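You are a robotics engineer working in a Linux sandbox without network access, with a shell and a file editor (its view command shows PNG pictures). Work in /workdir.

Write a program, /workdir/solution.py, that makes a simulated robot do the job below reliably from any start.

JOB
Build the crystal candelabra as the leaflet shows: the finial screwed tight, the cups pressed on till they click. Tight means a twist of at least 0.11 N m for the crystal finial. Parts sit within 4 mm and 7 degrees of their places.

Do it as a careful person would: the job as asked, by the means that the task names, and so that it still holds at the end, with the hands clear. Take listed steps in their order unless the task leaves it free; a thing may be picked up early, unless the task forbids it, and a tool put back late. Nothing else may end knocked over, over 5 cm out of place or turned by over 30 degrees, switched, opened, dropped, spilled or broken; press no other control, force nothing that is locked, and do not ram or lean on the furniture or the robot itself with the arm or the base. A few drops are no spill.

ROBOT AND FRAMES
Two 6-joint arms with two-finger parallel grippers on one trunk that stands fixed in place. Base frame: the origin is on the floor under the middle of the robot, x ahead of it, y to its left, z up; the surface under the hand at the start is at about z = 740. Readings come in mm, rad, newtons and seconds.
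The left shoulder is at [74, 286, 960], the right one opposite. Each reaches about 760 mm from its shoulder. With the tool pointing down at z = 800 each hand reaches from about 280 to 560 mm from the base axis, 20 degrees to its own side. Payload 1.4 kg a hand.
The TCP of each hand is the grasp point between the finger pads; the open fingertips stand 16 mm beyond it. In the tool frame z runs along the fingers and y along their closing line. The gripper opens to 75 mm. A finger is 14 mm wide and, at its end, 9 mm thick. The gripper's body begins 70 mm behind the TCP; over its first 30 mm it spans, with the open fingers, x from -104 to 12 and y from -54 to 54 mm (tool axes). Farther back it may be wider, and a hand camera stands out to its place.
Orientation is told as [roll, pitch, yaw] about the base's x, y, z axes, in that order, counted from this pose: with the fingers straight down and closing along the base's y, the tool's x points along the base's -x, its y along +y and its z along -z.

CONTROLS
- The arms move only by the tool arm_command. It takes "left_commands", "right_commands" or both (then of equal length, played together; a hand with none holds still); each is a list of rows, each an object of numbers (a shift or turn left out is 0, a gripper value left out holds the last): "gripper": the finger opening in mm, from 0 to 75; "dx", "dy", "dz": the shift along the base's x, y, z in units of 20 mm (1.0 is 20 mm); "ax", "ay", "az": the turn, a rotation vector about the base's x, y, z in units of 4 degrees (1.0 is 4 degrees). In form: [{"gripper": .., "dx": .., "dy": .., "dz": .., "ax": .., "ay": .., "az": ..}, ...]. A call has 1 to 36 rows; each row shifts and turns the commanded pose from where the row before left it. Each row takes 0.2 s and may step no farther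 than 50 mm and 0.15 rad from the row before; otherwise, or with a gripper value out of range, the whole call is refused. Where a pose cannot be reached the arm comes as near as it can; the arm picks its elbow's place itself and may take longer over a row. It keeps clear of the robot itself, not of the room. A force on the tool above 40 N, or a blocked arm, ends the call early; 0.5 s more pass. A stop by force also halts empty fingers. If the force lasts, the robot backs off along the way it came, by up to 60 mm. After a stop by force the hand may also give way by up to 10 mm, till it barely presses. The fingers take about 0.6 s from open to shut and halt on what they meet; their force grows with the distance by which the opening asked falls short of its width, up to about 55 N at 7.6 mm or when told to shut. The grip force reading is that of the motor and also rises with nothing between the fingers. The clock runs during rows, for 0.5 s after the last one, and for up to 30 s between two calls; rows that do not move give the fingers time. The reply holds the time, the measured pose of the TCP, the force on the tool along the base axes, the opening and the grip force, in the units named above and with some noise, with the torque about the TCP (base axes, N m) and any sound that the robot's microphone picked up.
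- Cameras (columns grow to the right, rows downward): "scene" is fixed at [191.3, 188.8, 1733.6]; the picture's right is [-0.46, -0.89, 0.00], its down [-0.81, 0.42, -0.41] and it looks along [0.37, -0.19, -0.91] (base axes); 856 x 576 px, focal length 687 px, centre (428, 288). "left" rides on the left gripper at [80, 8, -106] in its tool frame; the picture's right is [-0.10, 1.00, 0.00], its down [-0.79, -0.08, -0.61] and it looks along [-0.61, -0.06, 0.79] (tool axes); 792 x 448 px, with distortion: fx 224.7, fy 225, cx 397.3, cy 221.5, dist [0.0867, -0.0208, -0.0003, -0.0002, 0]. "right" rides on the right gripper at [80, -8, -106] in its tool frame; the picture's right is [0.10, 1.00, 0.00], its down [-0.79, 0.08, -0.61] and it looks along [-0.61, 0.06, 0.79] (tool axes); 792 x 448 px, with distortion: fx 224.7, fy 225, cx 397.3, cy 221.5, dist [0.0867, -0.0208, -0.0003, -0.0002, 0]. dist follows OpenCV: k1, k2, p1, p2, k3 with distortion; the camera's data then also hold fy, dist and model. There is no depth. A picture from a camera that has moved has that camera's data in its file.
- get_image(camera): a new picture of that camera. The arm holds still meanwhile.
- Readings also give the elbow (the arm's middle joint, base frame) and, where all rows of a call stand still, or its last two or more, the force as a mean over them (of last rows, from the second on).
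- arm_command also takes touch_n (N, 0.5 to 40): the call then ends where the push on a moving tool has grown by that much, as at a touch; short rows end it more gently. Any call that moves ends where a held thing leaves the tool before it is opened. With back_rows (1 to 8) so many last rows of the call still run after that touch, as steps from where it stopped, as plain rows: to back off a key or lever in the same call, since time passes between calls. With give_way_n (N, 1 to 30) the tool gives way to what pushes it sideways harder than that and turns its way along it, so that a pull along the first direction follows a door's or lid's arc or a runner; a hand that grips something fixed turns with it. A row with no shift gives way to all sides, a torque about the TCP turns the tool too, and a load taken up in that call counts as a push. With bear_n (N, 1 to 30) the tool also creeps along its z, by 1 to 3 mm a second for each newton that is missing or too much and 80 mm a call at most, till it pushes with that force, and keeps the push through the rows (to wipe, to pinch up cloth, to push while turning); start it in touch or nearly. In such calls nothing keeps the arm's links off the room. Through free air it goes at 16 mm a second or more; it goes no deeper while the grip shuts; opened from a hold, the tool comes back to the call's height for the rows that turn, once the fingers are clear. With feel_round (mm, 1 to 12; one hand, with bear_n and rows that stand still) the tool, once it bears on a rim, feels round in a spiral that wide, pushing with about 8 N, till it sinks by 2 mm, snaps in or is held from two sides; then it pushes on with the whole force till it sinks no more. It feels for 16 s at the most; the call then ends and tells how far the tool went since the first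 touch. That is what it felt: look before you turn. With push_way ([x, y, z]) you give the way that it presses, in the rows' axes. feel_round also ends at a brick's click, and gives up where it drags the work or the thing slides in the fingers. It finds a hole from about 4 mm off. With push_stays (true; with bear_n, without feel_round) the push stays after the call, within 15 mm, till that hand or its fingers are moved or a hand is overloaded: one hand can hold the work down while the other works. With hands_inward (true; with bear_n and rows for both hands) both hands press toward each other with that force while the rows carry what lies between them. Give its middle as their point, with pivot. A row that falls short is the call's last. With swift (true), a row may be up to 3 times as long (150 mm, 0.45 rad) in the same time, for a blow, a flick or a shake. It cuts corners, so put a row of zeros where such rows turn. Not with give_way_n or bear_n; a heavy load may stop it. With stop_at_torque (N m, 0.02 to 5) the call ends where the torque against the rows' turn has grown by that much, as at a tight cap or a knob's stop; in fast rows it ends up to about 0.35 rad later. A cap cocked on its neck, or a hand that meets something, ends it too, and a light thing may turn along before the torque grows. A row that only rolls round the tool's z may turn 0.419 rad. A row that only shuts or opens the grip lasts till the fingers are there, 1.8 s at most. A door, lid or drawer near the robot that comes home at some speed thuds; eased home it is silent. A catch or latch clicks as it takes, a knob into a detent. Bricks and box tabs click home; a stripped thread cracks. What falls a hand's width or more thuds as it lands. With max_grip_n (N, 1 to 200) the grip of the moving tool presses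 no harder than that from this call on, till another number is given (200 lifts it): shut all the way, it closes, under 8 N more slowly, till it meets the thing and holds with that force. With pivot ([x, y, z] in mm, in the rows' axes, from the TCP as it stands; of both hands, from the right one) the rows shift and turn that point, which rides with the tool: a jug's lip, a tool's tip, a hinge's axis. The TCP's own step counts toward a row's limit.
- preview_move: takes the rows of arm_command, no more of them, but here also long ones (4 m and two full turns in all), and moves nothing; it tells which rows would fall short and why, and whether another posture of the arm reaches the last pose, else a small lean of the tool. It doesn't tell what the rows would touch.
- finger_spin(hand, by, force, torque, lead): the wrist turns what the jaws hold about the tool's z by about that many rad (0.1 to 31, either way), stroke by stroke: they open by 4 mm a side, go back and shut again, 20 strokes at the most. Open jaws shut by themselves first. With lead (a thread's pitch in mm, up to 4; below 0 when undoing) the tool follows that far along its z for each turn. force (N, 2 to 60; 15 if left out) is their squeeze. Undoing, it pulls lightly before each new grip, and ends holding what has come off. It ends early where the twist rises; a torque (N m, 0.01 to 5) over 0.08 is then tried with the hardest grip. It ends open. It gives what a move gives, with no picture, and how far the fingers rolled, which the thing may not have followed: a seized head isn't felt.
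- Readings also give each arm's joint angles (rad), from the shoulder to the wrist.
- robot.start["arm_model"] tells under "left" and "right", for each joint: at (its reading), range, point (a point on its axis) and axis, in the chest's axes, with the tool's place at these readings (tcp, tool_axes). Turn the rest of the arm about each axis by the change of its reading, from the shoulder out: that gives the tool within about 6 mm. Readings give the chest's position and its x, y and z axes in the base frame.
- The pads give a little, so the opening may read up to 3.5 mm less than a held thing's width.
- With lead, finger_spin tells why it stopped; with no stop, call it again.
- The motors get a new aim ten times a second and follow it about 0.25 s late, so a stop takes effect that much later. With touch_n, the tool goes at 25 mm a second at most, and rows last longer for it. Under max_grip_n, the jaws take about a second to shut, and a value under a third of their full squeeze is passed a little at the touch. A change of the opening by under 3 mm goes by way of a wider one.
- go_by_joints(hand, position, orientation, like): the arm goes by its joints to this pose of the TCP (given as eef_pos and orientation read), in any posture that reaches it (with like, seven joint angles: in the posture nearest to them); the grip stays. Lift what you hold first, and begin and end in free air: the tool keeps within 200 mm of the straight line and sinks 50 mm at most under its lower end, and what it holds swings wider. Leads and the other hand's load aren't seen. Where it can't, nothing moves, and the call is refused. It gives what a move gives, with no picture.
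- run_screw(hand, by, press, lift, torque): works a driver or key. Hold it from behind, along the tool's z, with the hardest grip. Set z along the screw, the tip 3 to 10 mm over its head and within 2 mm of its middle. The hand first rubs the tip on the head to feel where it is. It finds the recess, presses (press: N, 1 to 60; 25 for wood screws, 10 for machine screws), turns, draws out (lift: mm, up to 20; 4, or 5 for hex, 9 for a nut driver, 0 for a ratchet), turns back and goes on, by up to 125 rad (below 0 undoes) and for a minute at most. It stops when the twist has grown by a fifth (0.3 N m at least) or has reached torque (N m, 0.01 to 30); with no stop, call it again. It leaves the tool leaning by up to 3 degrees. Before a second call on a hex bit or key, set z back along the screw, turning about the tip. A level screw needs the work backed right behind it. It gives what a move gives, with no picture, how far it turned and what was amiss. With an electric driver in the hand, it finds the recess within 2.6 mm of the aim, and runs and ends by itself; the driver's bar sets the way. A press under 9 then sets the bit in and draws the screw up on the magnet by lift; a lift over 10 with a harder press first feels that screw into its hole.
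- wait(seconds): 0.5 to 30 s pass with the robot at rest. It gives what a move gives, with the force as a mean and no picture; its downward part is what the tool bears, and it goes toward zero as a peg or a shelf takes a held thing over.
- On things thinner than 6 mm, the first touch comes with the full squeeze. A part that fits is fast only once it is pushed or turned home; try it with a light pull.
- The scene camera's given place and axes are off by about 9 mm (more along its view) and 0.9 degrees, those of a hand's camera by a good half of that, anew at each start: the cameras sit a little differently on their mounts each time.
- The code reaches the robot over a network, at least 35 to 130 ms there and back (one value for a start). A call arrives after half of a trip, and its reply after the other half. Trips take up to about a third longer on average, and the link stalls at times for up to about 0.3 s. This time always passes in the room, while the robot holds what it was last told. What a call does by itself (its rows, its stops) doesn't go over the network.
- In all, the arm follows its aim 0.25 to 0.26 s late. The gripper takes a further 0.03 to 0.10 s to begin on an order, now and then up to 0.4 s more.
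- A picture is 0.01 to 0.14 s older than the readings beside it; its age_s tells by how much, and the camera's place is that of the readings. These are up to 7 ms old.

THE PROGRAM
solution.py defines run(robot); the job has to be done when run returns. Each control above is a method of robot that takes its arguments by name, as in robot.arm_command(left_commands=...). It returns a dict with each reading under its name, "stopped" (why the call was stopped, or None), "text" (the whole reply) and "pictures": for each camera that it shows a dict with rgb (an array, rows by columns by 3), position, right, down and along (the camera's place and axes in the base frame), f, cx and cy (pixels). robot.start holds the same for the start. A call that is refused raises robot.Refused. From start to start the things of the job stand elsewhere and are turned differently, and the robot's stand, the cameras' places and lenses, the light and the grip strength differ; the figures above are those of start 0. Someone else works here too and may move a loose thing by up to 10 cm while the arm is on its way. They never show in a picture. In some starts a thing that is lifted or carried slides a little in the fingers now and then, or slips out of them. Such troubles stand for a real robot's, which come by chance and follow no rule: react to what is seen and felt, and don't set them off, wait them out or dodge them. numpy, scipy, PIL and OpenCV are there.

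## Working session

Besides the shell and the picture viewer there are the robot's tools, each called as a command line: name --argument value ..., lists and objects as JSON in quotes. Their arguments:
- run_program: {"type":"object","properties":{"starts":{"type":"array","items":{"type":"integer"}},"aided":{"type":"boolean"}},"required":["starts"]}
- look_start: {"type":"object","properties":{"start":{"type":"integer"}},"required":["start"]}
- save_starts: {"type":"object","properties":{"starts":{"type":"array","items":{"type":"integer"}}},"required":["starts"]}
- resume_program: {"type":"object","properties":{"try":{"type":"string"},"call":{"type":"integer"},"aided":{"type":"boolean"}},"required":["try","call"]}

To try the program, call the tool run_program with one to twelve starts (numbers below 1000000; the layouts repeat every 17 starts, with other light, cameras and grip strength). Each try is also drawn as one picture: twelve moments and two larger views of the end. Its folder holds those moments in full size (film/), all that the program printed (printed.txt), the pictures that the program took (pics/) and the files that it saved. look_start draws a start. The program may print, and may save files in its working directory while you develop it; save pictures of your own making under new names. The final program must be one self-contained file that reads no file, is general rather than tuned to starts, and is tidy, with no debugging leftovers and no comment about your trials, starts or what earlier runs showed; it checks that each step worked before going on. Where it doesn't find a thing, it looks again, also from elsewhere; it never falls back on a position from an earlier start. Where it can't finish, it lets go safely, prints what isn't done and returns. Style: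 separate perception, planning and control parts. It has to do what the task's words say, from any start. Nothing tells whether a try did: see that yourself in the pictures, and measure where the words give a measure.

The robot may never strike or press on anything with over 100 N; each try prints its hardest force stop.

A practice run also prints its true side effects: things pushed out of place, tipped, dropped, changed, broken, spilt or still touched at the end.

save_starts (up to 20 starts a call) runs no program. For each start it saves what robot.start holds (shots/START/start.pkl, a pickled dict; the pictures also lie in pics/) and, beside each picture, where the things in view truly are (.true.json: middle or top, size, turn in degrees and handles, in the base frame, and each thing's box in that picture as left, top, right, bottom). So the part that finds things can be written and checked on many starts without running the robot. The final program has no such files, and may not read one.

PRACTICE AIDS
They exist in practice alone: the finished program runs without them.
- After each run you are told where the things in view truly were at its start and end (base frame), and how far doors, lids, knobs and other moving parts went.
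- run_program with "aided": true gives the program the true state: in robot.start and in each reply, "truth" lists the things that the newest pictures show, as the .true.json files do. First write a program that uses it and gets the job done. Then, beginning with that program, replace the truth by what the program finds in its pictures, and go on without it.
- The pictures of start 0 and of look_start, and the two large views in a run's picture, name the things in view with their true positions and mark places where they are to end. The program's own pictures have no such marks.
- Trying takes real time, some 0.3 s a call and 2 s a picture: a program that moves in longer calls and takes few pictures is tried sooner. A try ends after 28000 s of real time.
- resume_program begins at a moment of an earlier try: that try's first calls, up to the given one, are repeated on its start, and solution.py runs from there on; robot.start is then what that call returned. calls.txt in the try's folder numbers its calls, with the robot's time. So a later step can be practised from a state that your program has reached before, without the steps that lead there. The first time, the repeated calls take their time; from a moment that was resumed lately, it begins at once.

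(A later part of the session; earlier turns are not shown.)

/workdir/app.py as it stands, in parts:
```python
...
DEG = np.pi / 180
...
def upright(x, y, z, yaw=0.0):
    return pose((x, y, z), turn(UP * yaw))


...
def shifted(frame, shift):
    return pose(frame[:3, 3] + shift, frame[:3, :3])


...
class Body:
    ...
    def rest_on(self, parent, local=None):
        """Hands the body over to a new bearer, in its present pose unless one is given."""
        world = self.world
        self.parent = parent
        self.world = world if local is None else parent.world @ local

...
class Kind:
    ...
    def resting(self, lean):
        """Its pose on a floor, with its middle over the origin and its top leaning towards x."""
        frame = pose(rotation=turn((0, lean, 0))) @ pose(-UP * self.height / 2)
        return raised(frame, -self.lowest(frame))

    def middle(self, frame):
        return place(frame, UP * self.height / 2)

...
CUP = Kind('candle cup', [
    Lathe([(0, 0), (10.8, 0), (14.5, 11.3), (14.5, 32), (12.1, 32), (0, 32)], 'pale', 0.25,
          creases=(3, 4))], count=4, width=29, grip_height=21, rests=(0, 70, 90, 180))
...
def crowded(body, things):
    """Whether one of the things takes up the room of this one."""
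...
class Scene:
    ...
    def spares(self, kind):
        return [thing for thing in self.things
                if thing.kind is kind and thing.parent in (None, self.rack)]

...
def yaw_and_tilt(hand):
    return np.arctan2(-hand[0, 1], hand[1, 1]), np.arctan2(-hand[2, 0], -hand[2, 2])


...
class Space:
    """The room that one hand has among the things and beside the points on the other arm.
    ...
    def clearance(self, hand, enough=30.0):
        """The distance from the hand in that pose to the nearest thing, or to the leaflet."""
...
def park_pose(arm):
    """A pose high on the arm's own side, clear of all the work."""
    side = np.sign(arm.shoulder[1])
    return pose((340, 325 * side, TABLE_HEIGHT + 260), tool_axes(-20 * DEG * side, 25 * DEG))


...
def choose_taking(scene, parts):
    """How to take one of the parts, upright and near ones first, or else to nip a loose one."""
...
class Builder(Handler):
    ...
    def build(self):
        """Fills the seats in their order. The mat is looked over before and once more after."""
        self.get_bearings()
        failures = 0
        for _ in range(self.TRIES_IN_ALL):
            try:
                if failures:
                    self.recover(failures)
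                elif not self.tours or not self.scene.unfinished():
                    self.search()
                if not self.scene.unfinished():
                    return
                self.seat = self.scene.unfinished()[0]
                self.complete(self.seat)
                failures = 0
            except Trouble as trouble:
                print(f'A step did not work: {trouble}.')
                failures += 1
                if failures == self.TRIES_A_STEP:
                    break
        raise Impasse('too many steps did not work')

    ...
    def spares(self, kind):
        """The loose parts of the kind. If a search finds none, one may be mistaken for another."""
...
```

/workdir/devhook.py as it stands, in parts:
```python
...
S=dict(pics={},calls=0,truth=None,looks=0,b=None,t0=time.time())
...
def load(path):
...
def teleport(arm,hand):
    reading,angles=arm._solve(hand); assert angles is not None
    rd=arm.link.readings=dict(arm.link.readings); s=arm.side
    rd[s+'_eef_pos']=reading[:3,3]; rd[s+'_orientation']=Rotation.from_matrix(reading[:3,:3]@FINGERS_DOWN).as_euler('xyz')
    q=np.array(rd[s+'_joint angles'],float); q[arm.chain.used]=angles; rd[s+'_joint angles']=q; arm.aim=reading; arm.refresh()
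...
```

View /workdir/tmp/a6004.png

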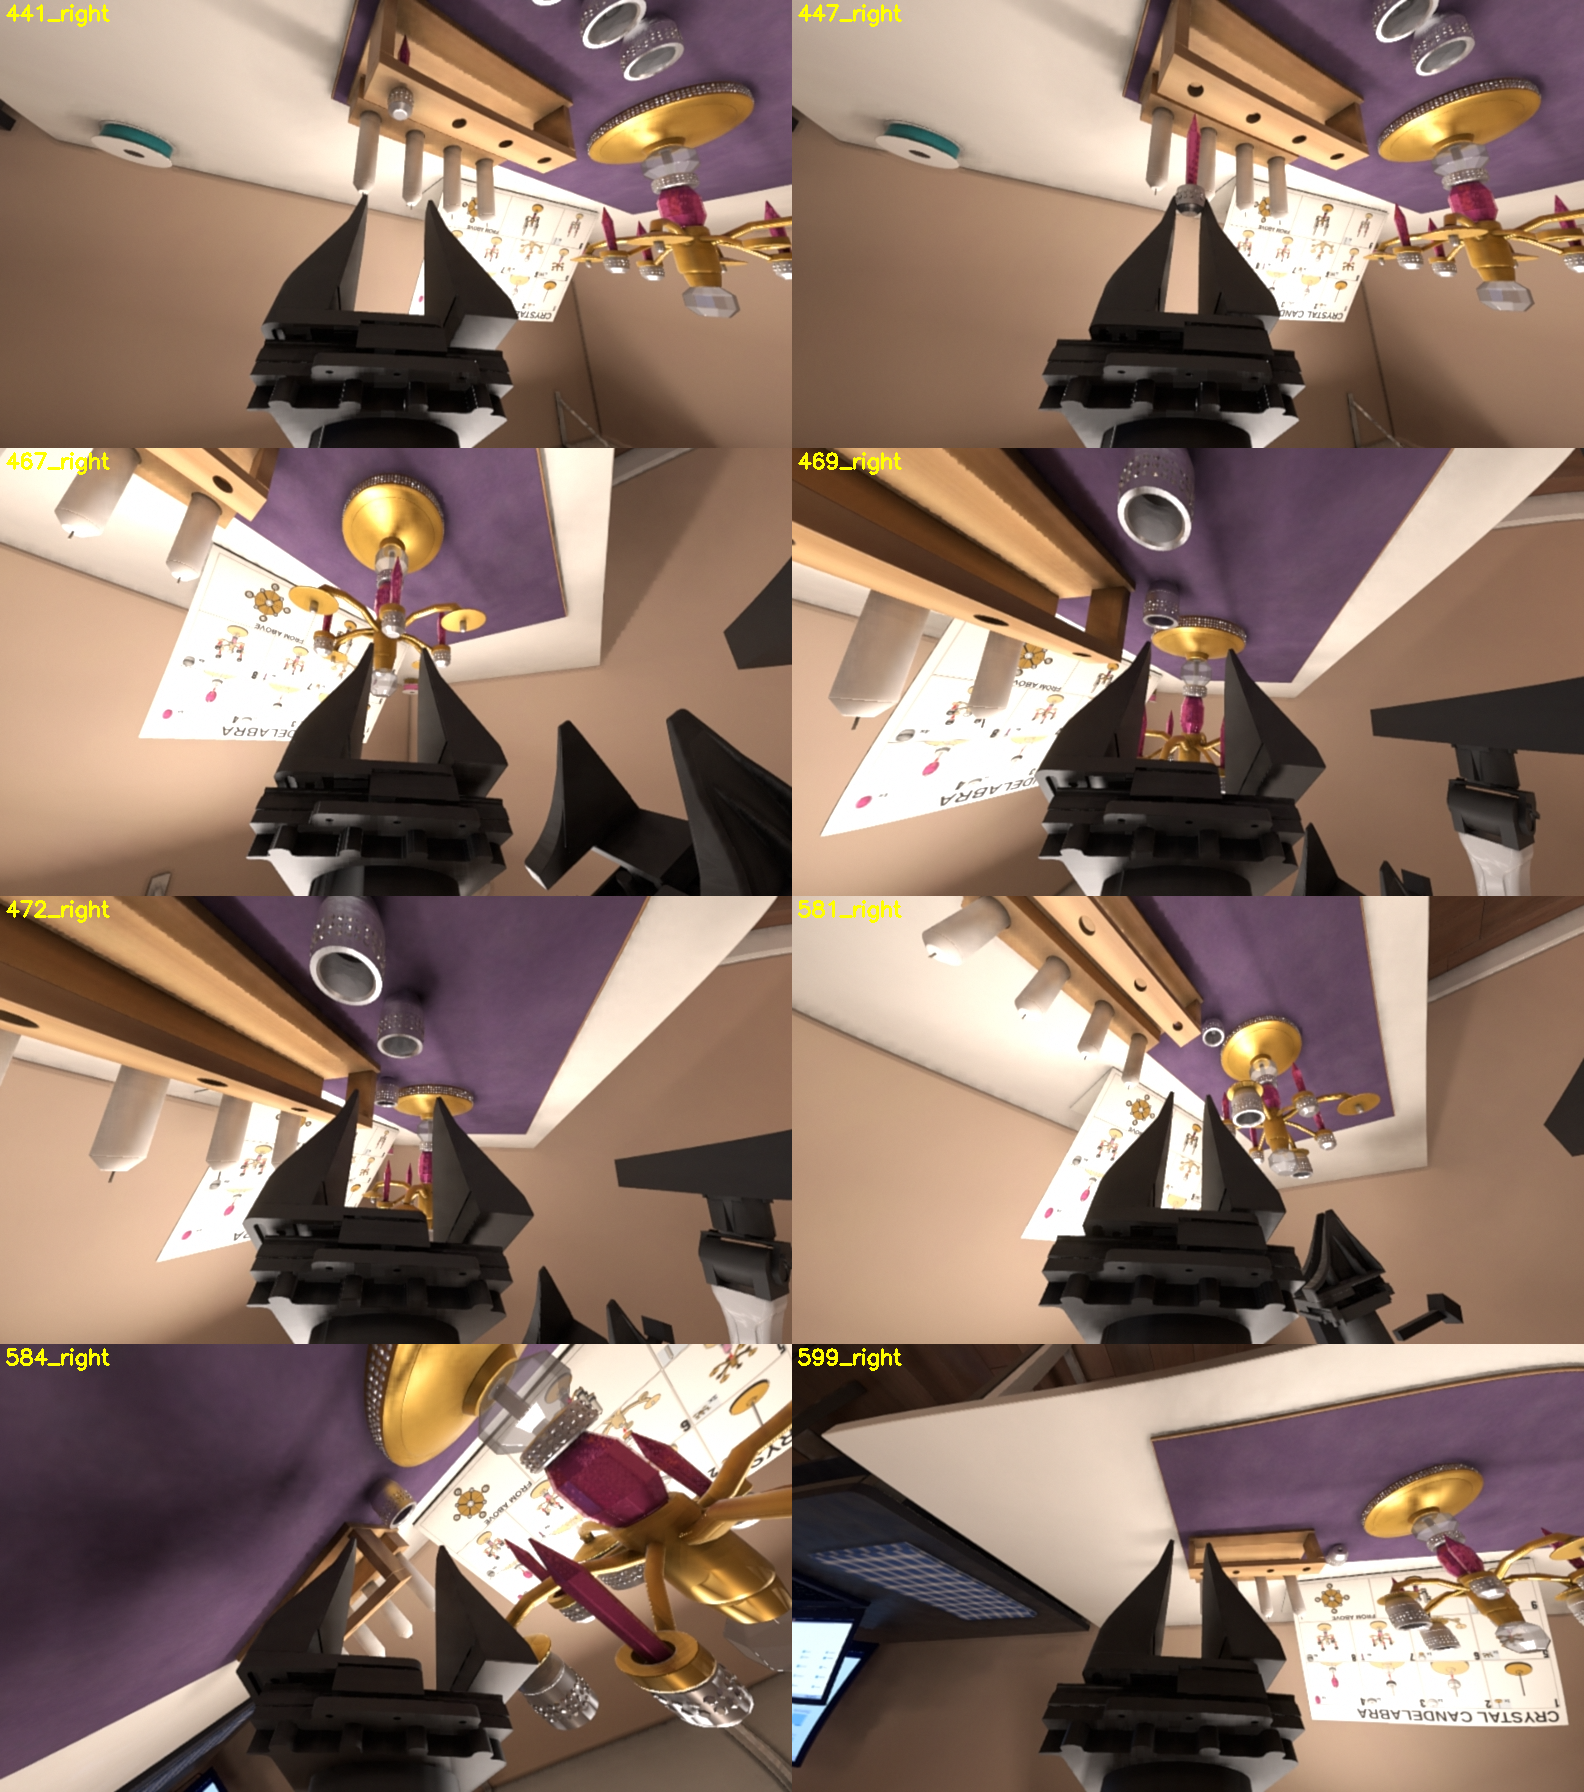

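```bash
cd /workdir; cat t24.py; echo ------; cat stage.py; echo ------; cat devhook.py; echo -----; cat devrun.py plan.py; ls runs/040_start500 | head -50
```

```text
from t13 import *
import t13
def near(kind,lean,x,y,az):
    return case(kind,lean,x,y,az)
if __name__=='__main__':
    rng=np.random.default_rng(int(sys.argv[1])); n=0; res=[]
    print(case(CUP,0,464,-93,0))
    for kind in (CUP,DROP,CANDLE,CUP,FINIAL)*int(sys.argv[2]):
        while 1:
            r=rng.uniform(72,125); a=rng.uniform(-np.pi,np.pi) if rng.uniform()<.3 else rng.uniform(-np.pi,-1.2)
            x,y=int(497+r*np.cos(a)),int(-6+r*np.sin(a))
            r=case(kind,round(rng.choice(kind.rests)/DEG),x,y,int(rng.integers(-180,180)))
            if r: res.append(r); break
    print(res.count('OK  '),len(res))
------
# practice only: the robot itself first puts some parts close to the foot
from devhook import *
def stage(b,kind,lying,rng,used):
    sc=b.scene; part=min(sc.spares(kind),key=lambda t:np.linalg.norm(t.position[:2]))
    b.seat=sc.seat_for(part); b.pick_up(b.plan_taking([part])); arm=b.worker
    held=yaw_and_tilt(inverse(part.local))[1]; sp=Space(sc,arm,kind.width+10,[part])
    for k in range(6000):
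        if k%60==0: r=rng.uniform(78,102); a=(rng.uniform(-125,-88) if rng.uniform()<.6 else rng.uniform(-215,-125))*DEG
        spot=sc.foot.position+heading(a)*r; spot[2]=sc.level
        if any(np.linalg.norm(spot-u)<75 for u in used): continue
        yaw=bearing(arm,spot)+rng.uniform(-108,108)*DEG
        tilt=max(held-90*DEG,-36*DEG) if lying else held
        hand=pose(rotation=tool_axes(yaw,tilt)); hand=shifted(hand,spot-kind.middle(hand@part.local))
        hand=raised(hand,(0,0,10,22)[k%60//15]+sc.level+1.5-min(kind.lowest(hand@part.local),place(hand,FINGERTIPS)[:,2].min()))
        pts=place(hand@part.local,kind.skin)
        if np.hypot(*(pts-sc.foot.position)[:,:2].T).min()<63: continue
        if awkwardness(arm,hand)<2 and sp.strain([raised(hand,55),hand,drawn_back(hand,45)])<5: break
    else:
        say('no staging for',kind.name); b.set_down(arm); return
    b.approach(arm,[raised(hand,55),hand]); b.observe(part,2.5,[arm])
    arm.move([hand],8); arm.set_grip(kind.width+10); sc.lose(part); arm.move([drawn_back(hand,45)],16)
    used.append(spot); say('STAGED',kind.name,spot[:2],'lying' if lying else 'upright')
def staged_run(robot):
    rng=np.random.default_rng(int(abs(np.sum(robot.start['left_eef_pos'])*1000+np.sum(robot.start['pictures']['left']['rgb'][::9,::9]))))
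    b=Builder(robot); b.get_bearings(); b.search(); used=[]
    todo=[(CUP,rng.uniform()<.4),[(DROP,True),(CANDLE,True),(FINIAL,rng.uniform()<.5),(DROP,True)][rng.integers(4)]]
    for kind,lying in todo:
        try: stage(b,kind,lying,rng,used)
        except Trouble as t: say('staging trouble',t); b.withdraw(b.seat); b.set_down(b.worker)
    b.search(); Builder.get_bearings=lambda self:None
    for arm in b.arms: arm.tried=[]
    # forget the staged parts once more when the crown is on, as after a fall
    inner=Builder.complete; state={'done':False}
    def complete(self,seat):
        if seat.kind is FINIAL and not state['done']:
            state['done']=True
            for t in b.scene.things:
                if t.parent is None and t.kind in (CUP,DROP,CANDLE,FINIAL) and np.linalg.norm(t.position-b.scene.foot.position)<135: b.scene.lose(t); b.scene.refuted.pop()
            b.search()
        inner(self,seat)
    Builder.complete=complete
    try: b.build()
    except Impasse as i: say(f'Stopping: {i}.')
    b.stand_down()
    left=[s.kind.name for s in b.scene.unfinished()]; say('Not done: '+', '.join(left) if left else 'The candelabra is built.')

def mixed_run(robot):
    rng=np.random.default_rng(int(abs(np.sum(robot.start['left_eef_pos'])*1000+np.sum(robot.start['pictures']['left']['rgb'][::9,::9]))))
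    b=Builder(robot); b.get_bearings(); b.search(); used=[]
    kind,lying=[(CUP,False),(CUP,True),(CUP,True),(DROP,True),(CANDLE,True),(FINIAL,True)][rng.integers(6)]
    try: stage(b,kind,lying,rng,used)
    except Trouble as t: say('staging trouble',t); b.withdraw(b.seat); b.set_down(b.worker)
    b.search(); Builder.get_bearings=lambda self:None
    for arm in b.arms: arm.tried=[]
    kinds=[BALL,SPACER,BARREL,FINIAL,FINIAL,DROP,DROP,CUP,CUP,CANDLE,CANDLE]
    falls={kinds[i]:[None]*int(rng.integers(kinds[i].count))+[float(rng.uniform(.15,.9))] for i in rng.choice(len(kinds),2,replace=False)}
    say('falls',{k.name:v for k,v in falls.items()}); arm_falls(falls)
    inner=Builder.complete; state={'turn':rng.uniform(7,40)*rng.choice([-1,1])*DEG*(rng.uniform()<.5)}
    def complete(self,seat):
        if seat.kind is CROWN and state['turn']:
            was=seat.local; seat.local=was@upright(0,0,0,state['turn'])
            try: inner(self,seat)
            finally: seat.local=was
            say('CROWN SET ASKEW by',round(state['turn']/DEG)); state['turn']=0; return
        inner(self,seat)
    Builder.complete=complete
    try: b.build()
    except Impasse as i: say(f'Stopping: {i}.')
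    b.stand_down()
    left=[s.kind.name for s in b.scene.unfinished()]; say('Not done: '+', '.join(left) if left else 'The candelabra is built.')
------
import os,pickle,time,json,traceback,glob,sys
import numpy as np, cv2
import app
from app import *
np.set_printoptions(precision=1,suppress=True,linewidth=200)
U=np.r_[1,1,1,DEG,DEG,DEG]
S=dict(pics={},calls=0,truth=None,looks=0,b=None,t0=time.time())
LOG=None
def log(*a):
    print(*a,file=LOG,flush=True)
def say(*a):
    print(*a); log('##',*a)
app.print=say
S['aim']={}
_play=Arm.play
def play(self,aims,*a,**k):
    S['aim'][self.side]=aims[-1]; return _play(self,aims,*a,**k)
Arm.play=play
class Spy:
    def __init__(s,r): s.r=r; s.start=r.start; s.Refused=r.Refused; S['truth']=r.start.get('truth')
    def __getattr__(s,name):
        f=getattr(s.r,name)
        def call(**k):
            rep=f(**k); S['calls']+=1
            if rep.get('truth'): S['truth']=rep['truth']
            if name!='get_image':
                for h in('left','right'):
                    if h+'_commands' in k or k.get('hand')==h or name=='wait':
                        rows=k.get(h+'_commands',[]); d=np.array([[r.get(x,0) for x in('dx','dy','dz','ax','ay','az')] for r in rows]).reshape(-1,6).sum(0)*np.repeat([20,4],3)
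                        arm=[a for a in S['b'].arms if a.side==h][0] if S['b'] else None
                        rd=pose(rep[h+'_eef_pos'],Rotation.from_euler('xyz',rep[h+'_orientation']).as_matrix()@FINGERS_DOWN)
                        log(f"{S['calls']} t{rep['t']} {h[0]} n{len(rows)} d{d} at{rd[:3,3]} lag{difference(rd,S['aim'].get(h,rd))/U} F{rep[h+'_contact_force']} T{rep[h+'_ft_torque']} w{rep[h+'_width']} g{rep[h+'_grip_force']}",{a:b for a,b in k.items() if 'commands' not in a} or '',rep['stopped'] or '',[l for l in rep['text'].split('\n') if not l.startswith(('t:','left_','right_','chest')) and 'joints allow' not in l] or '')
                S.setdefault('replies',[]).append((S['calls'],k,{a:b for a,b in rep.items() if a!='pictures'}))
            return rep
        return call
def paint(o,k=2):
    im=cv2.resize(o.view.rgb.astype(np.uint8),None,fx=k,fy=k,interpolation=cv2.INTER_CUBIC)
    pts,e,w=o.misfit(.6)
    for (u,v),ww in zip(o.view.project(pts),w): cv2.circle(im,(int((u+.5)*k*8-4),int((v+.5)*k*8-4)),7,(0,255,0) if ww>.4 else (255,60,60),-1,cv2.LINE_AA,3)
    return im[::-1,::-1]
KEY={'foot':'foot','crown':'crown'}
def true_err(body,foot):
    T=S['truth']
    if not T or foot is None: return ''
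    f=[t for t in T if 'foot' in t['name']]; c=[t for t in T if body.name in t['name']]
    if not f or not c: return ''
    mine=place(body.world,UP*body.kind.height/2)-place(foot.world,UP*90)
    t=min(c,key=lambda t:np.linalg.norm(np.subtract(t['centre'],f[0]['centre'])-mine))
    return f"err{mine-np.subtract(t['centre'],f[0]['centre'])} true{t['centre']} tilt{t['tilt']} yaw{t['yaw']}"
def dump(obj,path):
    b=S['b']; r=b.link.robot; rd=b.link.readings; b.link.robot=None; b.link.readings={k:v for k,v in rd.items() if k!='pictures'}
    class P(pickle.Pickler):
        def persistent_id(s,o):
            if isinstance(o,Kind): return [k for k,v in vars(app).items() if v is o][0]
            if isinstance(o,(Lathe,Hull)):
                for k,v in vars(app).items():
                    if isinstance(v,Kind) and any(o is x for x in v.solids): return (k,[o is x for x in v.solids].index(True))
    with open(path,'wb') as f: P(f).dump(obj)
    b.link.robot=r; b.link.readings=rd
def load(path):
    class Q(pickle.Unpickler):
        def find_class(s,m,n): return type('Stance',(),{}) if n=='Stance' else super().find_class(m,n)
        def persistent_load(s,p):
            if isinstance(p,str): return getattr(app,p)
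            L=getattr(app,p[0]).solids; return L[min(p[1],len(L)-1)]
    obj=Q(open(path,'rb')).load()
    b=obj[0] if isinstance(obj,tuple) else obj
    if 'kit' not in b.scene.__dict__:
        sc=b.scene; old=sc.__dict__.pop('things'); sc.kit=list(old); sc.missing=[]; sc.refuted=[]
        for k in (FOOT,RACK)+LEAFLET_ORDER:
            for _ in range(k.count-sum(t.kind is k for t in old)): sc.kit.append(k.body(np.eye(4))); sc.missing.append(sc.kit[-1])
        sc.kit.sort(key=lambda t:((FOOT,RACK)+LEAFLET_ORDER).index(t.kind))
        sc.foot,sc.rack,sc.crown=(next(t for t in sc.kit if t.kind is k) for k in (FOOT,RACK,CROWN))
        sc.seats,sc.holes=leaflet_seats(sc.foot,sc.crown),rack_holes(sc.rack); b.worker=b.arms[1]; b.tours=1; b.seat=sc.seats[0]
        for t in sc.kit: t.fixed=t.kind in (FINIAL,CUP) and t.parent in (sc.foot,sc.crown)
    for t in b.scene.kit: t.solids=list(t.kind.solids)
    for a in b.arms: a.__dict__.setdefault('tried',[]); a.__dict__.setdefault('adrift',False)
    b.scene.__dict__.setdefault('upset',set()); b.link.__dict__.setdefault('clicked',False); b.link.__dict__.setdefault('near_misses',0)
    return obj
_look=Scene.look; _pic=Link.picture
def picture(self,c):
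    p=_pic(self,c); S['pics'][c]=dict(p); return p
def look(self,arms,loose=None,*a,**k):
    S['looks']+=1; n=S['looks']; S['pics']={}; pred=[x.gripper.world for x in arms]; before={b:b.local.copy() for b in loose or {}}; t=time.process_time()
    dump((S['b'],arms,loose,a,k,S['truth']),f'looks/{n:03d}.pkl')
    out=_look(self,arms,loose,*a,**k); t=time.process_time()-t
    for c,p in S['pics'].items(): p['rgb']=cv2.imencode('.png',p['rgb'],[cv2.IMWRITE_PNG_COMPRESSION,1])[1]
    pickle.dump((S['pics'],S['truth']),open(f'looks/{n:03d}.pics','wb'))
    cv2.imwrite(f'looks/{n:03d}.jpg',np.vstack([paint(o) for o in out])[...,::-1],[cv2.IMWRITE_JPEG_QUALITY,88])
    log(f"  LOOK {n} cpu{t:.1f}",*[f"{x.side[0]} q{o.misfit(.6)[2].mean():.2f}/{len(o.points)} d{difference(x.gripper.world,p)/U}" for x,o,p in zip(arms,out,pred)])
    foot=self.foot if self.foot in self.things else None
    low=[f"{t.name.split()[-1]}@{t.position[0]:.0f},{t.position[1]:.0f}:{mean_support(out,t):.2f}/{sum(o.support(t)[1] for o in out)}" for t in self.things if verdict(out,t)<1 and sum(o.support(t)[1] for o in out)>=16]
    if low: log('     LOW',*low)
    for b in loose or {}:
        par=b.parent.world if b.parent else np.eye(4)
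        log(f"     {b.name}",*[f"{o.support(b)[0]:.2f}/{o.support(b)[1]}" for o in out],f"moved{difference(b.world,par@before[b])/U} +-{b.doubt/U} at{b.position} lean{lean_of(b.world)/DEG:.1f}",true_err(b,foot) if b is not foot else [ (t['centre'],t['yaw'],t['tilt']) for t in S['truth'] or [] if 'foot' in t['name']])
    return out
def checkpoint(name):
    dump(S['b'],f"state_{S['calls']}_{name}.pkl"); say('checkpoint',name,'call',S['calls'],'t',S['b'].link.readings['t'],'real',round(time.time()-S['t0']))
def resume(robot,run,call):
    f=glob.glob(f'/workdir/runs/{run:03d}_*/state_{call}_*.pkl')[0]; b=load(f); b.link.robot=robot; S['calls']=call; S['b']=b
    if 'left_eef_pos' in robot.start: b.link.readings=robot.start
    b.link.heard=[]
    for a in b.arms:
        d=a.deviation
        if 'flanks' not in d.__dict__:
            import scipy.linalg
            d.flanks=np.zeros(3); d.state=np.r_[d.BACKLASH,d.state]; d.covariance=scipy.linalg.block_diag(np.diag(d.LASTING[:3]**2),d.covariance)
    return b
def main(robot):
    global LOG
    LOG=open('dev.log','w'); os.makedirs('looks',exist_ok=True); Scene.look=look; Link.picture=picture; S['t0']=time.time()
    g={}; exec(open('/workdir/plan.py').read(),g)
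    try: g['go'](Spy(robot))
    except Exception: say(traceback.format_exc())
    finally:
        pickle.dump(S.get('replies',[]),open('replies.pkl','wb'))
        if S['b']: checkpoint('end')

def wrap(cls,name,pre=None,post=None):
    f=getattr(cls,name)
    def g(self,*a,**k):
        if pre: pre(self,*a,**k)
        r=f(self,*a,**k)
        if post: post(self,r,*a,**k)
        return r
    setattr(cls,name,g)
def _init(self,r,*a): S['b']=self
wrap(Builder,'__init__',post=_init)
def _fill(self,r,seat):
    dump(self,f"state_{S['calls']}_{seat.kind.name.split()[-1]}.pkl")
    log('##',seat.kind.name.split()[-1],self.worker.side[0],f"t{S.get('tilt',0):.0f} c{S['calls']} {self.link.readings['t']:.0f}s in{S.get('in')}")
wrap(Builder,'complete',post=_fill)
def _stock(self,r,views,least,fallen): log('## stock',[t.name for t in self.missing],[(t.name.split()[-1],t.position.round().tolist(),round(lean_of(t.world)/DEG)) for t in S['missing'] if t not in self.missing])
def _stock0(self,views,least,fallen):
    S['missing']=list(self.missing); keep=[(v.rgb,v.colours) for v in views]
    for v in views: v.rgb=v.rgb.astype(np.uint8); v.colours=None
    dump((S['b'],views,least,fallen,S['truth']),f"looks/stock_{S['calls']}.pkl")
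    for v,k in zip(views,keep): v.rgb,v.colours=k
wrap(Scene,'take_stock',_stock0,_stock)
def _e0(self,arm,part,seat): S['in']=S['calls']; S['tilt']=yaw_and_tilt(inverse(part.local))[1]/DEG; log('## enter')
def _e1(self,r,arm,part,seat): S['in']=S['calls']-S['in']; log('## entered',part.position-seat.point(seat.depth))
wrap(Builder,'enter',_e0,_e1)
wrap(Builder,'recover',pre=lambda self,n:dump(self,f"state_{S['calls']}_trouble.pkl"))
wrap(Handler,'locate',pre=lambda self,t:log('## pick',t.part.name,t.part.position,'lean',round(lean_of(t.part.world)/DEG),t.arm.side,np.degrees(yaw_and_tilt(t.arm.gripper.world))))
wrap(Handler,'grasp',pre=lambda self,t:t.rough and say('NIP',t.part.name,t.part.position[:2].round(),'lean',round(lean_of(t.part.world)/DEG),t.arm.side[0],np.degrees(yaw_and_tilt(t.poses[-1])).round(),'roll',round(np.arcsin(t.poses[-1][2,1])/DEG),'skew',round(np.arcsin(t.poses[-1][:3,1]@t.part.world[:3,2])/DEG)))
wrap(Handler,'set_down',pre=lambda self,arm:self.held_by(arm) and say('set down',self.held_by(arm).name,'held at',round(yaw_and_tilt(inverse(self.held_by(arm).local))[1]/DEG)))
wrap(Builder,'crown_turn',post=lambda self,r,*a,**k:log('## twist',round(r/DEG,1)))
wrap(Scene,'follow',pre=lambda self,v,t:S.update(was=t.position.copy()),post=lambda self,r,v,t:(say if r and np.linalg.norm(S['was']-t.position)>8 else log)('follow',t.name,S['was'],r,t.position))

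# ---- deliberate drops for practice
def let_fall(arm,aims,share,*a,**k):
    n=max(1,int(round(share*len(aims)))); b=S['b']; part=b.held_by(arm)
    steps=[difference(q,p)/np.repeat([20,4*DEG],3) for p,q in zip([arm.aim]+aims,aims)][:n+2]
    rows=[dict(zip(('dx','dy','dz','ax','ay','az'),map(float,s))) for s in steps]
    rows[min(n,len(rows)-1)]['gripper']=float(part.kind.width+9)
    b.link.command(**{arm.side+'_commands':rows}); b.link.command(**{arm.side+'_commands':[{'gripper':0.0}]})
    arm.aim=aims[len(rows)-1]; arm.refresh(); say('LET FALL',part.name,arm.gripper.position)
    b.link.readings=dict(b.link.readings,text=b.link.readings['text']+'\nthe held thing left the tool')
    raise Trouble('the held thing left the tool (practice)')
def arm_falls(when):
    """when: dict kind -> list of shares (or None) for successive carries"""
    inner=Arm.play; _travel=Handler.travel
    def travel(self,arm,*a,**k):
        p=self.held_by(arm); S['fall']=when[p.kind].pop(0) if p and when.get(p.kind) else None
        S['faller']=arm
        try: return _travel(self,arm,*a,**k)
        finally: S['fall']=None
    def play(self,aims,*a,**k):
        if S.get('fall') is not None and self is S['faller']: return let_fall(self,aims,S['fall'])
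        return inner(self,aims,*a,**k)
    Handler.travel=travel; Arm.play=play
def all_truth():
    return S.setdefault('all',{})

def teleport(arm,hand):
    reading,angles=arm._solve(hand); assert angles is not None
    rd=arm.link.readings=dict(arm.link.readings); s=arm.side
    rd[s+'_eef_pos']=reading[:3,3]; rd[s+'_orientation']=Rotation.from_matrix(reading[:3,:3]@FINGERS_DOWN).as_euler('xyz')
    q=np.array(rd[s+'_joint angles'],float); q[arm.chain.used]=angles; rd[s+'_joint angles']=q; arm.aim=reading; arm.refresh()
def revive(views):
    for v in views: v.rgb=v.rgb.astype(np.float32); v.colours=v._classify()
    return views
-----
import sys,os,pickle,time,json,traceback,glob
sys.path.insert(0,'/workdir')
import numpy as np
import app, devhook
def run(robot):
    devhook.main(robot)
from devhook import *
def go(robot):
    app.run(robot)
calls.txt
dev.log
film
film.png
looks
pics
printed.txt
replies.pkl
solution.py
state_100_bead.pkl
state_130_crown.pkl
state_343_finial.pkl
state_374_drop.pkl
state_39_bead.pkl
state_403_drop.pkl
state_435_drop.pkl
state_461_drop.pkl
state_494_cup.pkl
state_521_cup.pkl
state_554_cup.pkl
state_586_cup.pkl
state_616_candle.pkl
state_646_candle.pkl
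state_675_candle.pkl
state_69_spacer.pkl
state_709_candle.pkl
state_726_end.pkl
```

```bash
cd /workdir; for f in keep/*/printed.txt runs/041*/printed.txt; do n=$(grep -c "has been moved\|not seen" $f); if [ $n -gt 0 ]; then echo "$f: $(grep 'A step' $f | sed 's/A step did not work: //' | head -4 | tr '\n' '|' | cut -c1-220)"; fi; done | grep -v "03[89]_"; ls keep | cut -c1-3 | uniq -c
```

```text
keep/032_start109/printed.txt: the white taper candle is not seen where it was.|no hand can take the white taper candle.|no hand can take the white taper candle.|no hand can take the white taper candle.|
keep/032_start113/printed.txt: the left hand stopped: stopped in row 10 (left hand): the held thing left the tool; the commanded pose is now the measured one.|the crystal ball bead has been moved.|the left hand stopped: left hand out of reach, approac
keep/032_start114/printed.txt: the crystal finial has been moved.|the crystal finial has been moved.|
keep/032_start119/printed.txt: the white taper candle is not seen where it was.|no hand can take the white taper candle.|no hand can take the white taper candle.|no hand can take the white taper candle.|
keep/034_start202/printed.txt: the crystal finial has been moved.|
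keep/036_start200/printed.txt: the candle cup has been moved.|the candle cup has been moved.|
keep/036_start208/printed.txt: the fingers closed to 22.9 mm on the finial.|the right hand stopped: right hand out of reach, approached as far as the arm can: row 2 (row 2: joint 4 at its end (1 is at the shoulder); short by 3.0 mm and 0.0 rad).|the r
keep/040_start508/printed.txt: the crystal finial is not seen where it was.|
keep/040_start510/printed.txt: the candle cup is not seen where it was.|
runs/041_start6004/printed.txt: the candle cup has been moved.|no hand can take the candle cup.|the fingers closed to 0.0 mm on the candle cup.|no hand can take the candle cup.|
runs/041_start6005/printed.txt: the rhinestone spacer has been moved.|the rhinestone spacer has been moved.|
runs/041_start6009/printed.txt: the candle cup has been moved.|the candle cup has been moved.|
      8 032
     12 034
     12 036
      8 038
     10 039
     12 040
```

```bash
cd /workdir; cat t13.py; grep -h "^follow\|## follow" keep/03[246]_*/dev.log keep/040_*/dev.log | grep True | awk '{print}' | sed 's/## //' | python3 -c "
import sys,re,numpy as np
for l in sys.stdin:
    v=[np.array(x.split(),float) for x in re.findall(r'\[([^\]]*)\]',l)]
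    if len(v)==2 and np.linalg.norm(v[0]-v[1])>12: print(l.split('[')[0],v[0][:2],v[1][:2],round(np.linalg.norm(v[0]-v[1])))
"; grep -h "NIP\|stock" keep/040_start510/dev.log | cut -c1-200 | tail -5
```

```text
# offline: plan the handling of a part lying anywhere
from devhook import *
def fake_move(self,poses,pace=30,grip=None,push=0,corners=False,**k):
    for h in poses:
        for g in between(self.gripper.world,h,60):
            if self._solve(g)[1] is None: raise Trouble('unreachable in move')
            teleport(self,g)
    if grip is not None: self.set_grip(grip)
def fake_grip(self,w,**k):
    self.link.readings[self.side+'_width']=w if w else S['kind'].width; self.refresh()
Arm.move=fake_move; Arm.set_grip=fake_grip; Arm.steer=lambda self,b,goal,*a:teleport(self,shifted(self.gripper.world,goal-b.position))
Scene.look=lambda *a,**k:None; Handler.confirm=lambda *a,**k:None; Handler.observe=lambda *a:1
story=[]
def search(self):
    for p in list(self.scene.missing):
        k=p.kind; a=p.world[:3,2]; lean=min(list(k.rests)+([np.pi-r for r in k.rests] if k in BEADS else []),key=lambda r:abs(r-lean_of(p.world))); c=place(p.world,UP*k.height/2)
        p.world=upright(c[0],c[1],self.scene.level,np.arctan2(a[1],a[0]))@k.resting(lean); self.scene.missing.remove(p)
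        story.append(f'rest{lean/DEG:.0f}@{c[0]:.0f},{c[1]:.0f},az{np.arctan2(a[1],a[0])/DEG:.0f}')
    for arm in self.arms: self.park(arm)
Handler.search=search; app.print=lambda *a:None
import devhook; devhook.say=devhook.log=lambda *a:None
_ct=choose_taking
def ct(sc,parts):
    r=_ct(sc,parts)
    if r is None: raise Trouble('no hand can take')
    y,t=np.degrees(yaw_and_tilt(r.poses[-1])); S['kind']=r.part.kind
    story.append(f"{r.arm.side[0]}(y{y:.0f},t{t:.0f},th{yaw_and_tilt(r.grip)[1]/DEG:.0f}{',back' if r.way_out[2]<.9 else ''}{',narrow' if r.opening<r.part.kind.width+15 else ''}{',NIP%.0f'%(np.arcsin(r.poses[-1][2,1])/DEG) if r.rough else ''})"); return r
app.choose_taking=ct
def case(kind,lean,x,y,az):
    f={BALL:'8_stock',SPACER:'37_bead',BARREL:'67_spacer',FINIAL:'127_crown',DROP:'329_drop'}.get(kind,'372_trouble')
    b=S['b']=load(f'runs/026_start1/state_{f}.pkl'); sc=b.scene; S['kind']=kind; story.clear()
    def fill(k,keep):
        for s in sorted([s for s in sc.seats if s.kind is k],key=lambda s:-np.linalg.norm(s.point()[:2]))[:4-keep]:
            p=min(sc.spares(k),key=lambda t:np.linalg.norm(t.position[:2])); p.rest_on(s.bearer,s.local); p.fixed=k is CUP
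    if kind is CUP: fill(CUP,1)
    if kind is CANDLE: fill(CUP,0); fill(CANDLE,1)
    for arm in b.arms: teleport(arm,park_pose(arm))
    p=sc.spares(kind)[0]; p.rest_on(None); p.world=upright(x,y,sc.level,az*DEG)@kind.resting(lean*DEG)
    if crowded(p,[t for t in sc.things if t is not p]): return None
    t=time.process_time()
    for _ in range(3):
        try: b.fetch(sc.unfinished()[0]); r='OK  '; break
        except (Trouble,Impasse) as e:
            r='FAIL'; story.append(str(e))
            if 'no hand' in str(e): break
    print(r,kind.name.split()[-1],lean,(x,y),'az',az,'cpu%.0f'%(time.process_time()-t),*story,flush=True); return r
if __name__=='__main__':
    rng=np.random.default_rng(int(sys.argv[1]))
    for kind in (CUP,DROP,CANDLE,FINIAL,BARREL,CUP,DROP,CANDLE)*int(sys.argv[2]):
        while 1:
            u=rng.uniform(); src={CUP:(455,-230),DROP:(480,-230),CANDLE:(480,-230),FINIAL:(383,-230),BARREL:(390,150)}[kind]
            x,y=(np.array(src)*(1-u)+u*np.array([450,-30])+rng.normal(0,25,2)).round().astype(int).tolist()
            if case(kind,round(rng.choice(kind.rests)/DEG),x,y,int(rng.integers(-180,180))): break
follow crown  [541.  235.3] [499.  201.6] 54
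follow crystal finial  [ 387.5 -228.1] [ 398.3 -187.4] 42
follow crystal finial  [ 397.8 -195.1] [ 403.7 -168. ] 28
follow crown  [540.8 226.6] [523.8 201.9] 30
follow crown  [542.3 228.8] [521.  174.3] 59
follow crystal finial  [ 378.9 -240.5] [ 378.1 -307.2] 67
follow pink barrel bead  [388.2 135.8] [392.2  75.3] 61
follow rack  [ 511.1 -234.9] [ 533.6 -241.2] 23
follow candle cup  [ 427.  -157.2] [ 453.  -265.1] 111
follow candle cup  [ 428.7 -317.6] [ 454.7 -210.2] 111
follow candle cup  [ 426.3 -212.7] [ 455.9 -154.4] 65
follow candle cup  [ 454.7 -210.2] [ 416.4 -320.1] 116
follow crystal ball bead  [397.8 295.5] [330.5 303.8] 68
follow rhinestone spacer  [396.3 220.5] [336.4 226. ] 61
follow crystal ball bead  [330.8 304.3] [397.4 296.4] 68
follow rhinestone spacer  [337. 226.] [396.5 220.8] 60
follow crystal finial  [ 379.6 -231. ] [ 433.1 -204.2] 60
follow foot  [498.   -7.6] [471.3  12.8] 34
follow candle cup  [ 455.2 -153.9] [ 425.1 -147.2] 31
follow pink barrel bead  [395.  150.1] [340.  168.8] 59
follow rack  [ 518. -232.] [ 530.2 -230. ] 12
follow candle cup  [ 424.4 -147.8] [ 452.8 -147. ] 28
follow crystal finial  [ 432.2 -204.1] [ 378.9 -226.7] 58
follow candle cup  [ 433.4 -315.1] [ 453.4 -206. ] 111
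follow crystal finial  [ 378.9 -226.7] [ 356.6 -233.6] 23
follow rhinestone spacer  [396.5 220.7] [343.1 229.7] 55
follow pink barrel bead  [395.  150.3] [344.9 157.2] 51
follow crown  [538.4 245.6] [527.6 202.5] 44
follow crown  [527.6 202.5] [516.4 161.8] 42
follow crown  [535.4 225.9] [516.9 202.3] 30
follow foot  [496.   -9.9] [472.7   0.7] 26
follow candle cup  [ 452.  -214.2] [ 425.  -220.1] 28
follow candle cup  [ 435.4 -230.5] [ 387.2 -234.8] 48
## stock [] [('foot', [495.0, -11.0, 744.0], 0), ('rack', [538.0, -239.0, 744.0], 0), ('bead', [387.0, 287.0, 744.0], 0), ('spacer', [388.0, 212.0, 744.0], 0), ('bead', [389.0, 142.0, 744.0], 0), ('cr
## stock [] [('cup', [462.0, -108.0, 744.0], 0)]
## NIP candle cup [ 462. -108.] lean 0 r [36. 55.] roll 0 skew 0
## stock [] [('cup', [382.0, -312.0, 744.0], 0)]
## stock [] []
```

```bash
cd /workdir; export OMP_NUM_THREADS=1 OPENBLAS_NUM_THREADS=1; cat > t50.py <<'E'
# offline: map of takings for the last cup near the foot
from devhook import *
def setup(x,y,lean=0,az=0,shift=(0,0),state='runs/040_start500/state_554_cup.pkl',kind=CUP):
    b=S['b']=load(state); sc=b.scene
    for arm in b.arms: teleport(arm,park_pose(arm))
    p=sc.spares(kind)[0]; p.rest_on(None); f=sc.foot.position
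    p.world=upright(x+f[0]-495,y+f[1]+5,sc.level,az*DEG)@kind.resting(lean*DEG)
    free=not crowded(p,[t for t in sc.things if t is not p]) and np.linalg.norm((kind.middle(p.world)-f)[:2])>60+kind.radius
    sc.foot.world=shifted(sc.foot.world,np.r_[shift,0])
    return b,p,free
def tell(b,t):
    if t is None: return '-'
    sp=Space(b.scene,t.arm,t.opening,[] if t.rough else [t.part]); c=min(sp.clearance(h) for h in t.poses)
    y,ti=np.degrees(yaw_and_tilt(t.poses[-1]))
    return f"{'N' if t.rough else 'T'}{t.arm.side[0]} y{y:.0f} t{ti:.0f} l{np.arcsin(t.poses[-1][2,1])/DEG:.0f} o{t.opening:.0f} c{c:.0f}"
if __name__=='__main__':
    shift=tuple(map(float,sys.argv[1:3]))
    for y in eval(sys.argv[3]):
        row=[]
        for x in (410,435,460,480,500,520,540):
            b,p,free=setup(x,y,shift=shift)
            row.append(tell(b,choose_taking(b.scene,[p])) if free else '')
        print(y,'|'.join(f'{r:26s}' for r in row),flush=True)
E
(timeout 550 python3 t50.py 0 0 "(-60,-75,-90)" > /tmp/m1 2>&1 & timeout 550 python3 t50.py 0 0 "(-105,-120,-135)" > /tmp/m2 2>&1; wait); cat /tmp/m1 /tmp/m2
```

```text
-60 Tr y47 t50 l0 o49 c8      |Nr y43 t55 l0 o53 c12     |                          |                          |                          |                          |                          
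-75 Tr y46 t45 l0 o49 c8      |Tr y32 t50 l0 o49 c4      |Nr y40 t55 l0 o53 c4      |                          |                          |                          |-                         
-90 Tr y32 t45 l0 o49 c13     |Tr y42 t50 l0 o49 c9      |Nr y38 t55 l0 o53 c10     |Nr y67 t55 l-30 o53 c6    |Nr y-54 t-0 l45 o53 c3    |Nr y-25 t35 l45 o53 c2    |-                         
-105 Tr y42 t45 l0 o49 c22     |Tr y40 t45 l0 o49 c9      |Tr y39 t50 l0 o49 c5      |Nr y36 t55 l0 o53 c6      |Nr y5 t45 l30 o53 c6      |Nr y-26 t35 l45 o53 c2    |-                         
-120 Tr y40 t35 l0 o49 c15     |Tr y39 t45 l0 o49 c15     |Tr y49 t50 l0 o49 c10     |Tr y60 t50 l0 o49 c4      |Nr y3 t45 l30 o53 c6      |                          |                          
-135 Tr y38 t35 l0 o49 c21     |Tr y13 t45 l0 o49 c18     |Tr y35 t45 l0 o49 c9      |Tr y46 t50 l0 o49 c8      |Nr y31 t55 l0 o40 c5      |                          |                          
```

```bash
cd /workdir; export OMP_NUM_THREADS=1 OPENBLAS_NUM_THREADS=1; (timeout 550 python3 t50.py 0 130 "(-60,-75,-90)" > /tmp/m1 2>&1 & timeout 550 python3 t50.py 0 130 "(-105,-120,-135)" > /tmp/m2 2>&1; wait); cat /tmp/m1 /tmp/m2
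```

```text
-60 Tr y35 t30 l0 o49 c30     |Tr y33 t35 l0 o49 c29     |                          |                          |                          |                          |                          
-75 Tr y34 t30 l0 o49 c30     |Tr y32 t30 l0 o49 c28     |Tr y18 t30 l0 o49 c28     |                          |                          |                          |Tr y-10 t30 l0 o49 c8     
-90 Tr y32 t30 l0 o49 c30     |Tr y30 t30 l0 o49 c30     |Tr y28 t35 l0 o49 c26     |Tr y3 t35 l0 o49 c22      |Tr y-10 t35 l0 o49 c11    |Tl y-40 t40 l0 o49 c12    |Tr y-12 t45 l0 o40 c1     
-105 Tr y30 t30 l0 o49 c30     |Tr y28 t30 l0 o49 c30     |Tr y27 t35 l0 o49 c25     |Tr y2 t35 l0 o49 c23      |Tr y-23 t35 l0 o49 c13    |Tr y-60 t30 l0 o49 c11    |Tr y83 t25 l0 o49 c4      
-120 Tr y28 t30 l0 o49 c30     |Tr y27 t30 l0 o49 c30     |Tr y13 t30 l0 o49 c29     |Tr y0 t35 l0 o49 c25      |Tr y-25 t35 l0 o49 c15    |                          |                          
-135 Tr y26 t30 l0 o49 c30     |Tr y13 t30 l0 o49 c30     |Tr y11 t30 l0 o49 c30     |Tr y-2 t35 l0 o49 c24     |Tr y-15 t35 l0 o49 c10    |                          |                          
```

```bash
cd /workdir; export OMP_NUM_THREADS=1 OPENBLAS_NUM_THREADS=1; python3 - <<'E'
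from devhook import *
np.set_printoptions(precision=4,suppress=True)
for f in sorted(glob.glob('runs/040_*/state_*_end.pkl')):
    b=load(f); print(f[5:17],*[(a.deviation.state[9:12],np.sqrt(np.diag(a.deviation.covariance))[9:12]) for a in b.arms][1:], b.arms[0].deviation.state[9:12])
E
grep -n "crown" runs/040_start500/dev.log | head -12 | cut -c1-220; python3 - <<'E'
import json
print(json.dumps(json.load(open(__import__('glob').glob('/workdir/shots/0/pics/*scene.true.json')[0]))[0] if 1 else '')[:600])
E
```

```text
040_start500 (array([0.0009, 0.0017, 0.0048]), array([0.0002, 0.0006, 0.002 ])) [0.0011 0.0011 0.004 ]
040_start501 (array([0.0009, 0.0023, 0.0065]), array([0.0002, 0.0006, 0.0022])) [0.0011 0.0013 0.0056]
040_start502 (array([0.0013, 0.0005, 0.0038]), array([0.0002, 0.0007, 0.0024])) [0.0009 0.0016 0.0062]
040_start503 (array([0.0011, 0.0026, 0.0035]), array([0.0002, 0.0006, 0.0014])) [0.0012 0.0014 0.0073]
040_start504 (array([0.0008, 0.0039, 0.0037]), array([0.0002, 0.0006, 0.0024])) [0.0012 0.0011 0.0057]
040_start505 (array([0.0012, 0.0026, 0.0059]), array([0.0002, 0.0006, 0.0023])) [0.0015 0.0007 0.0049]
040_start506 (array([0.0007, 0.0026, 0.0036]), array([0.0002, 0.0006, 0.0021])) [0.001  0.0017 0.0074]
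040_start507 (array([0.0011, 0.0028, 0.0032]), array([0.0002, 0.0006, 0.0021])) [0.001  0.0014 0.0066]
040_start508 (array([0.001 , 0.0011, 0.006 ]), array([0.0002, 0.0006, 0.0018])) [0.0013 0.0015 0.0055]
040_start509 (array([0.0013, 0.0003, 0.0039]), array([0.0002, 0.0006, 0.0023])) [0.001  0.0022 0.0064]
040_start510 (array([0.0011, 0.0017, 0.0021]), array([0.0002, 0.0005, 0.0017])) [0.001  0.0013 0.0063]
040_start511 (array([0.0007, 0.0023, 0.0041]), array([0.0002, 0.0006, 0.0024])) [0.0013 0.0004 0.0035]
11:## stock [] [('foot', [496.0, 1.0, 747.0], 0), ('rack', [540.0, -226.0, 747.0], 0), ('bead', [387.0, 299.0, 747.0], 0), ('spacer', [388.0, 225.0, 747.0], 0), ('bead', [389.0, 155.0, 747.0], 0), ('crown', [538.0, 237.0
135:## pick crown [538.  236.5 747.1] lean 0 left [ 4.6 35.2]
137:     crown 0.77/524 moved[ 0.9 -0.3 -0.   0.   0.   0. ] +-[0.4 0.2 0.  0.  0.  0.1] at[538.9 236.2 747.1] lean0.0 err[-3.  -0.1 -0.2] true[540.0, 230.0, 770.0] tilt0 yaw-45.0
144:     crown 0.74/690 moved[-0.3  0.2  0.3  0.2  0.3  0.1] +-[0.1 0.  0.1 0.1 0.1 0.1] at[538.1 236.1 771.8] lean0.4 err[-2.6 -0.1 -0.6] true[539.0, 230.0, 795.0] tilt0 yaw-45.0
149:     crown 0.75/691 0.71/259 moved[-0.1  0.1  0.1 -0.  -0.   0.1] +-[0.1 0.1 0.1 0.1 0.  0.1] at[500.2  -0.7 950.9] lean0.9 err[ 0.2  0.5 -0.4] true[498.0, -8.0, 974.0] tilt1 yaw-88.0
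155:     crown 0.76/691 0.71/266 moved[ 0.  0. -0.  0. -0.  0.] +-[0.1 0.1 0.1 0.1 0.  0.1] at[495.9   2.3 932.9] lean0.5 err[ 0.4  0.1 -0.5] true[494.0, -5.0, 956.0] tilt1 yaw-88.0
172:     crown 0.77/558 0.69/319 moved[ 0.3  0.  -1.1  0.1  0.1 -0.1] +-[0.2 0.2 0.2 0.1 0.1 0.1] at[496.8   2.1 871.4] lean0.1 err[0.3 0.1 0.1] true[495.0, -5.0, 894.0] tilt0 yaw-88.0
173:## crown l t35 c130 219s in8
187:     crown 0.66/56 moved[ 0.1 -0.1  0.   0.1  0.   0.1] +-[0.3 0.4 0.3 0.3 0.3 0.4] at[497.5   1.9 871.4] lean0.3 err[0.6 0.2 0.1] true[495.0, -5.0, 894.0] tilt0 yaw-88.0
193:     crown 0.73/292 0.75/413 moved[-0.2 -0.4 -0.2  0.  -0.   0. ] +-[0.2 0.2 0.2 0.2 0.1 0.1] at[496.4   1.1 871.3] lean0.1 err[ 0.2 -0.4 -0. ] true[495.0, -5.0, 894.0] tilt0 yaw-88.0
200:     crown 0.73/292 0.75/490 moved[-0.   0.2  0.2 -0.1 -0.1 -0. ] +-[0.2 0.2 0.2 0.1 0.1 0.1] at[496.2   1.2 871.4] lean0.1 err[ 0.1 -0.2  0.1] true[495.0, -5.0, 894.0] tilt0 yaw-88.0
273:     crown 0.72/231 moved[-0.5  0.1 -0.5 -0.1 -0.1 -0.2] +-[0.2 0.3 0.2 0.2 0.2 0.2] at[496.2   1.2 870.9] lean0.1 err[-0.4 -0.2 -1.4] true[495.0, -5.0, 895.0] tilt0 yaw-88.0Traceback (most recent call last):
  File "<stdin>", line 2, in <module>
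KeyError: 0
```

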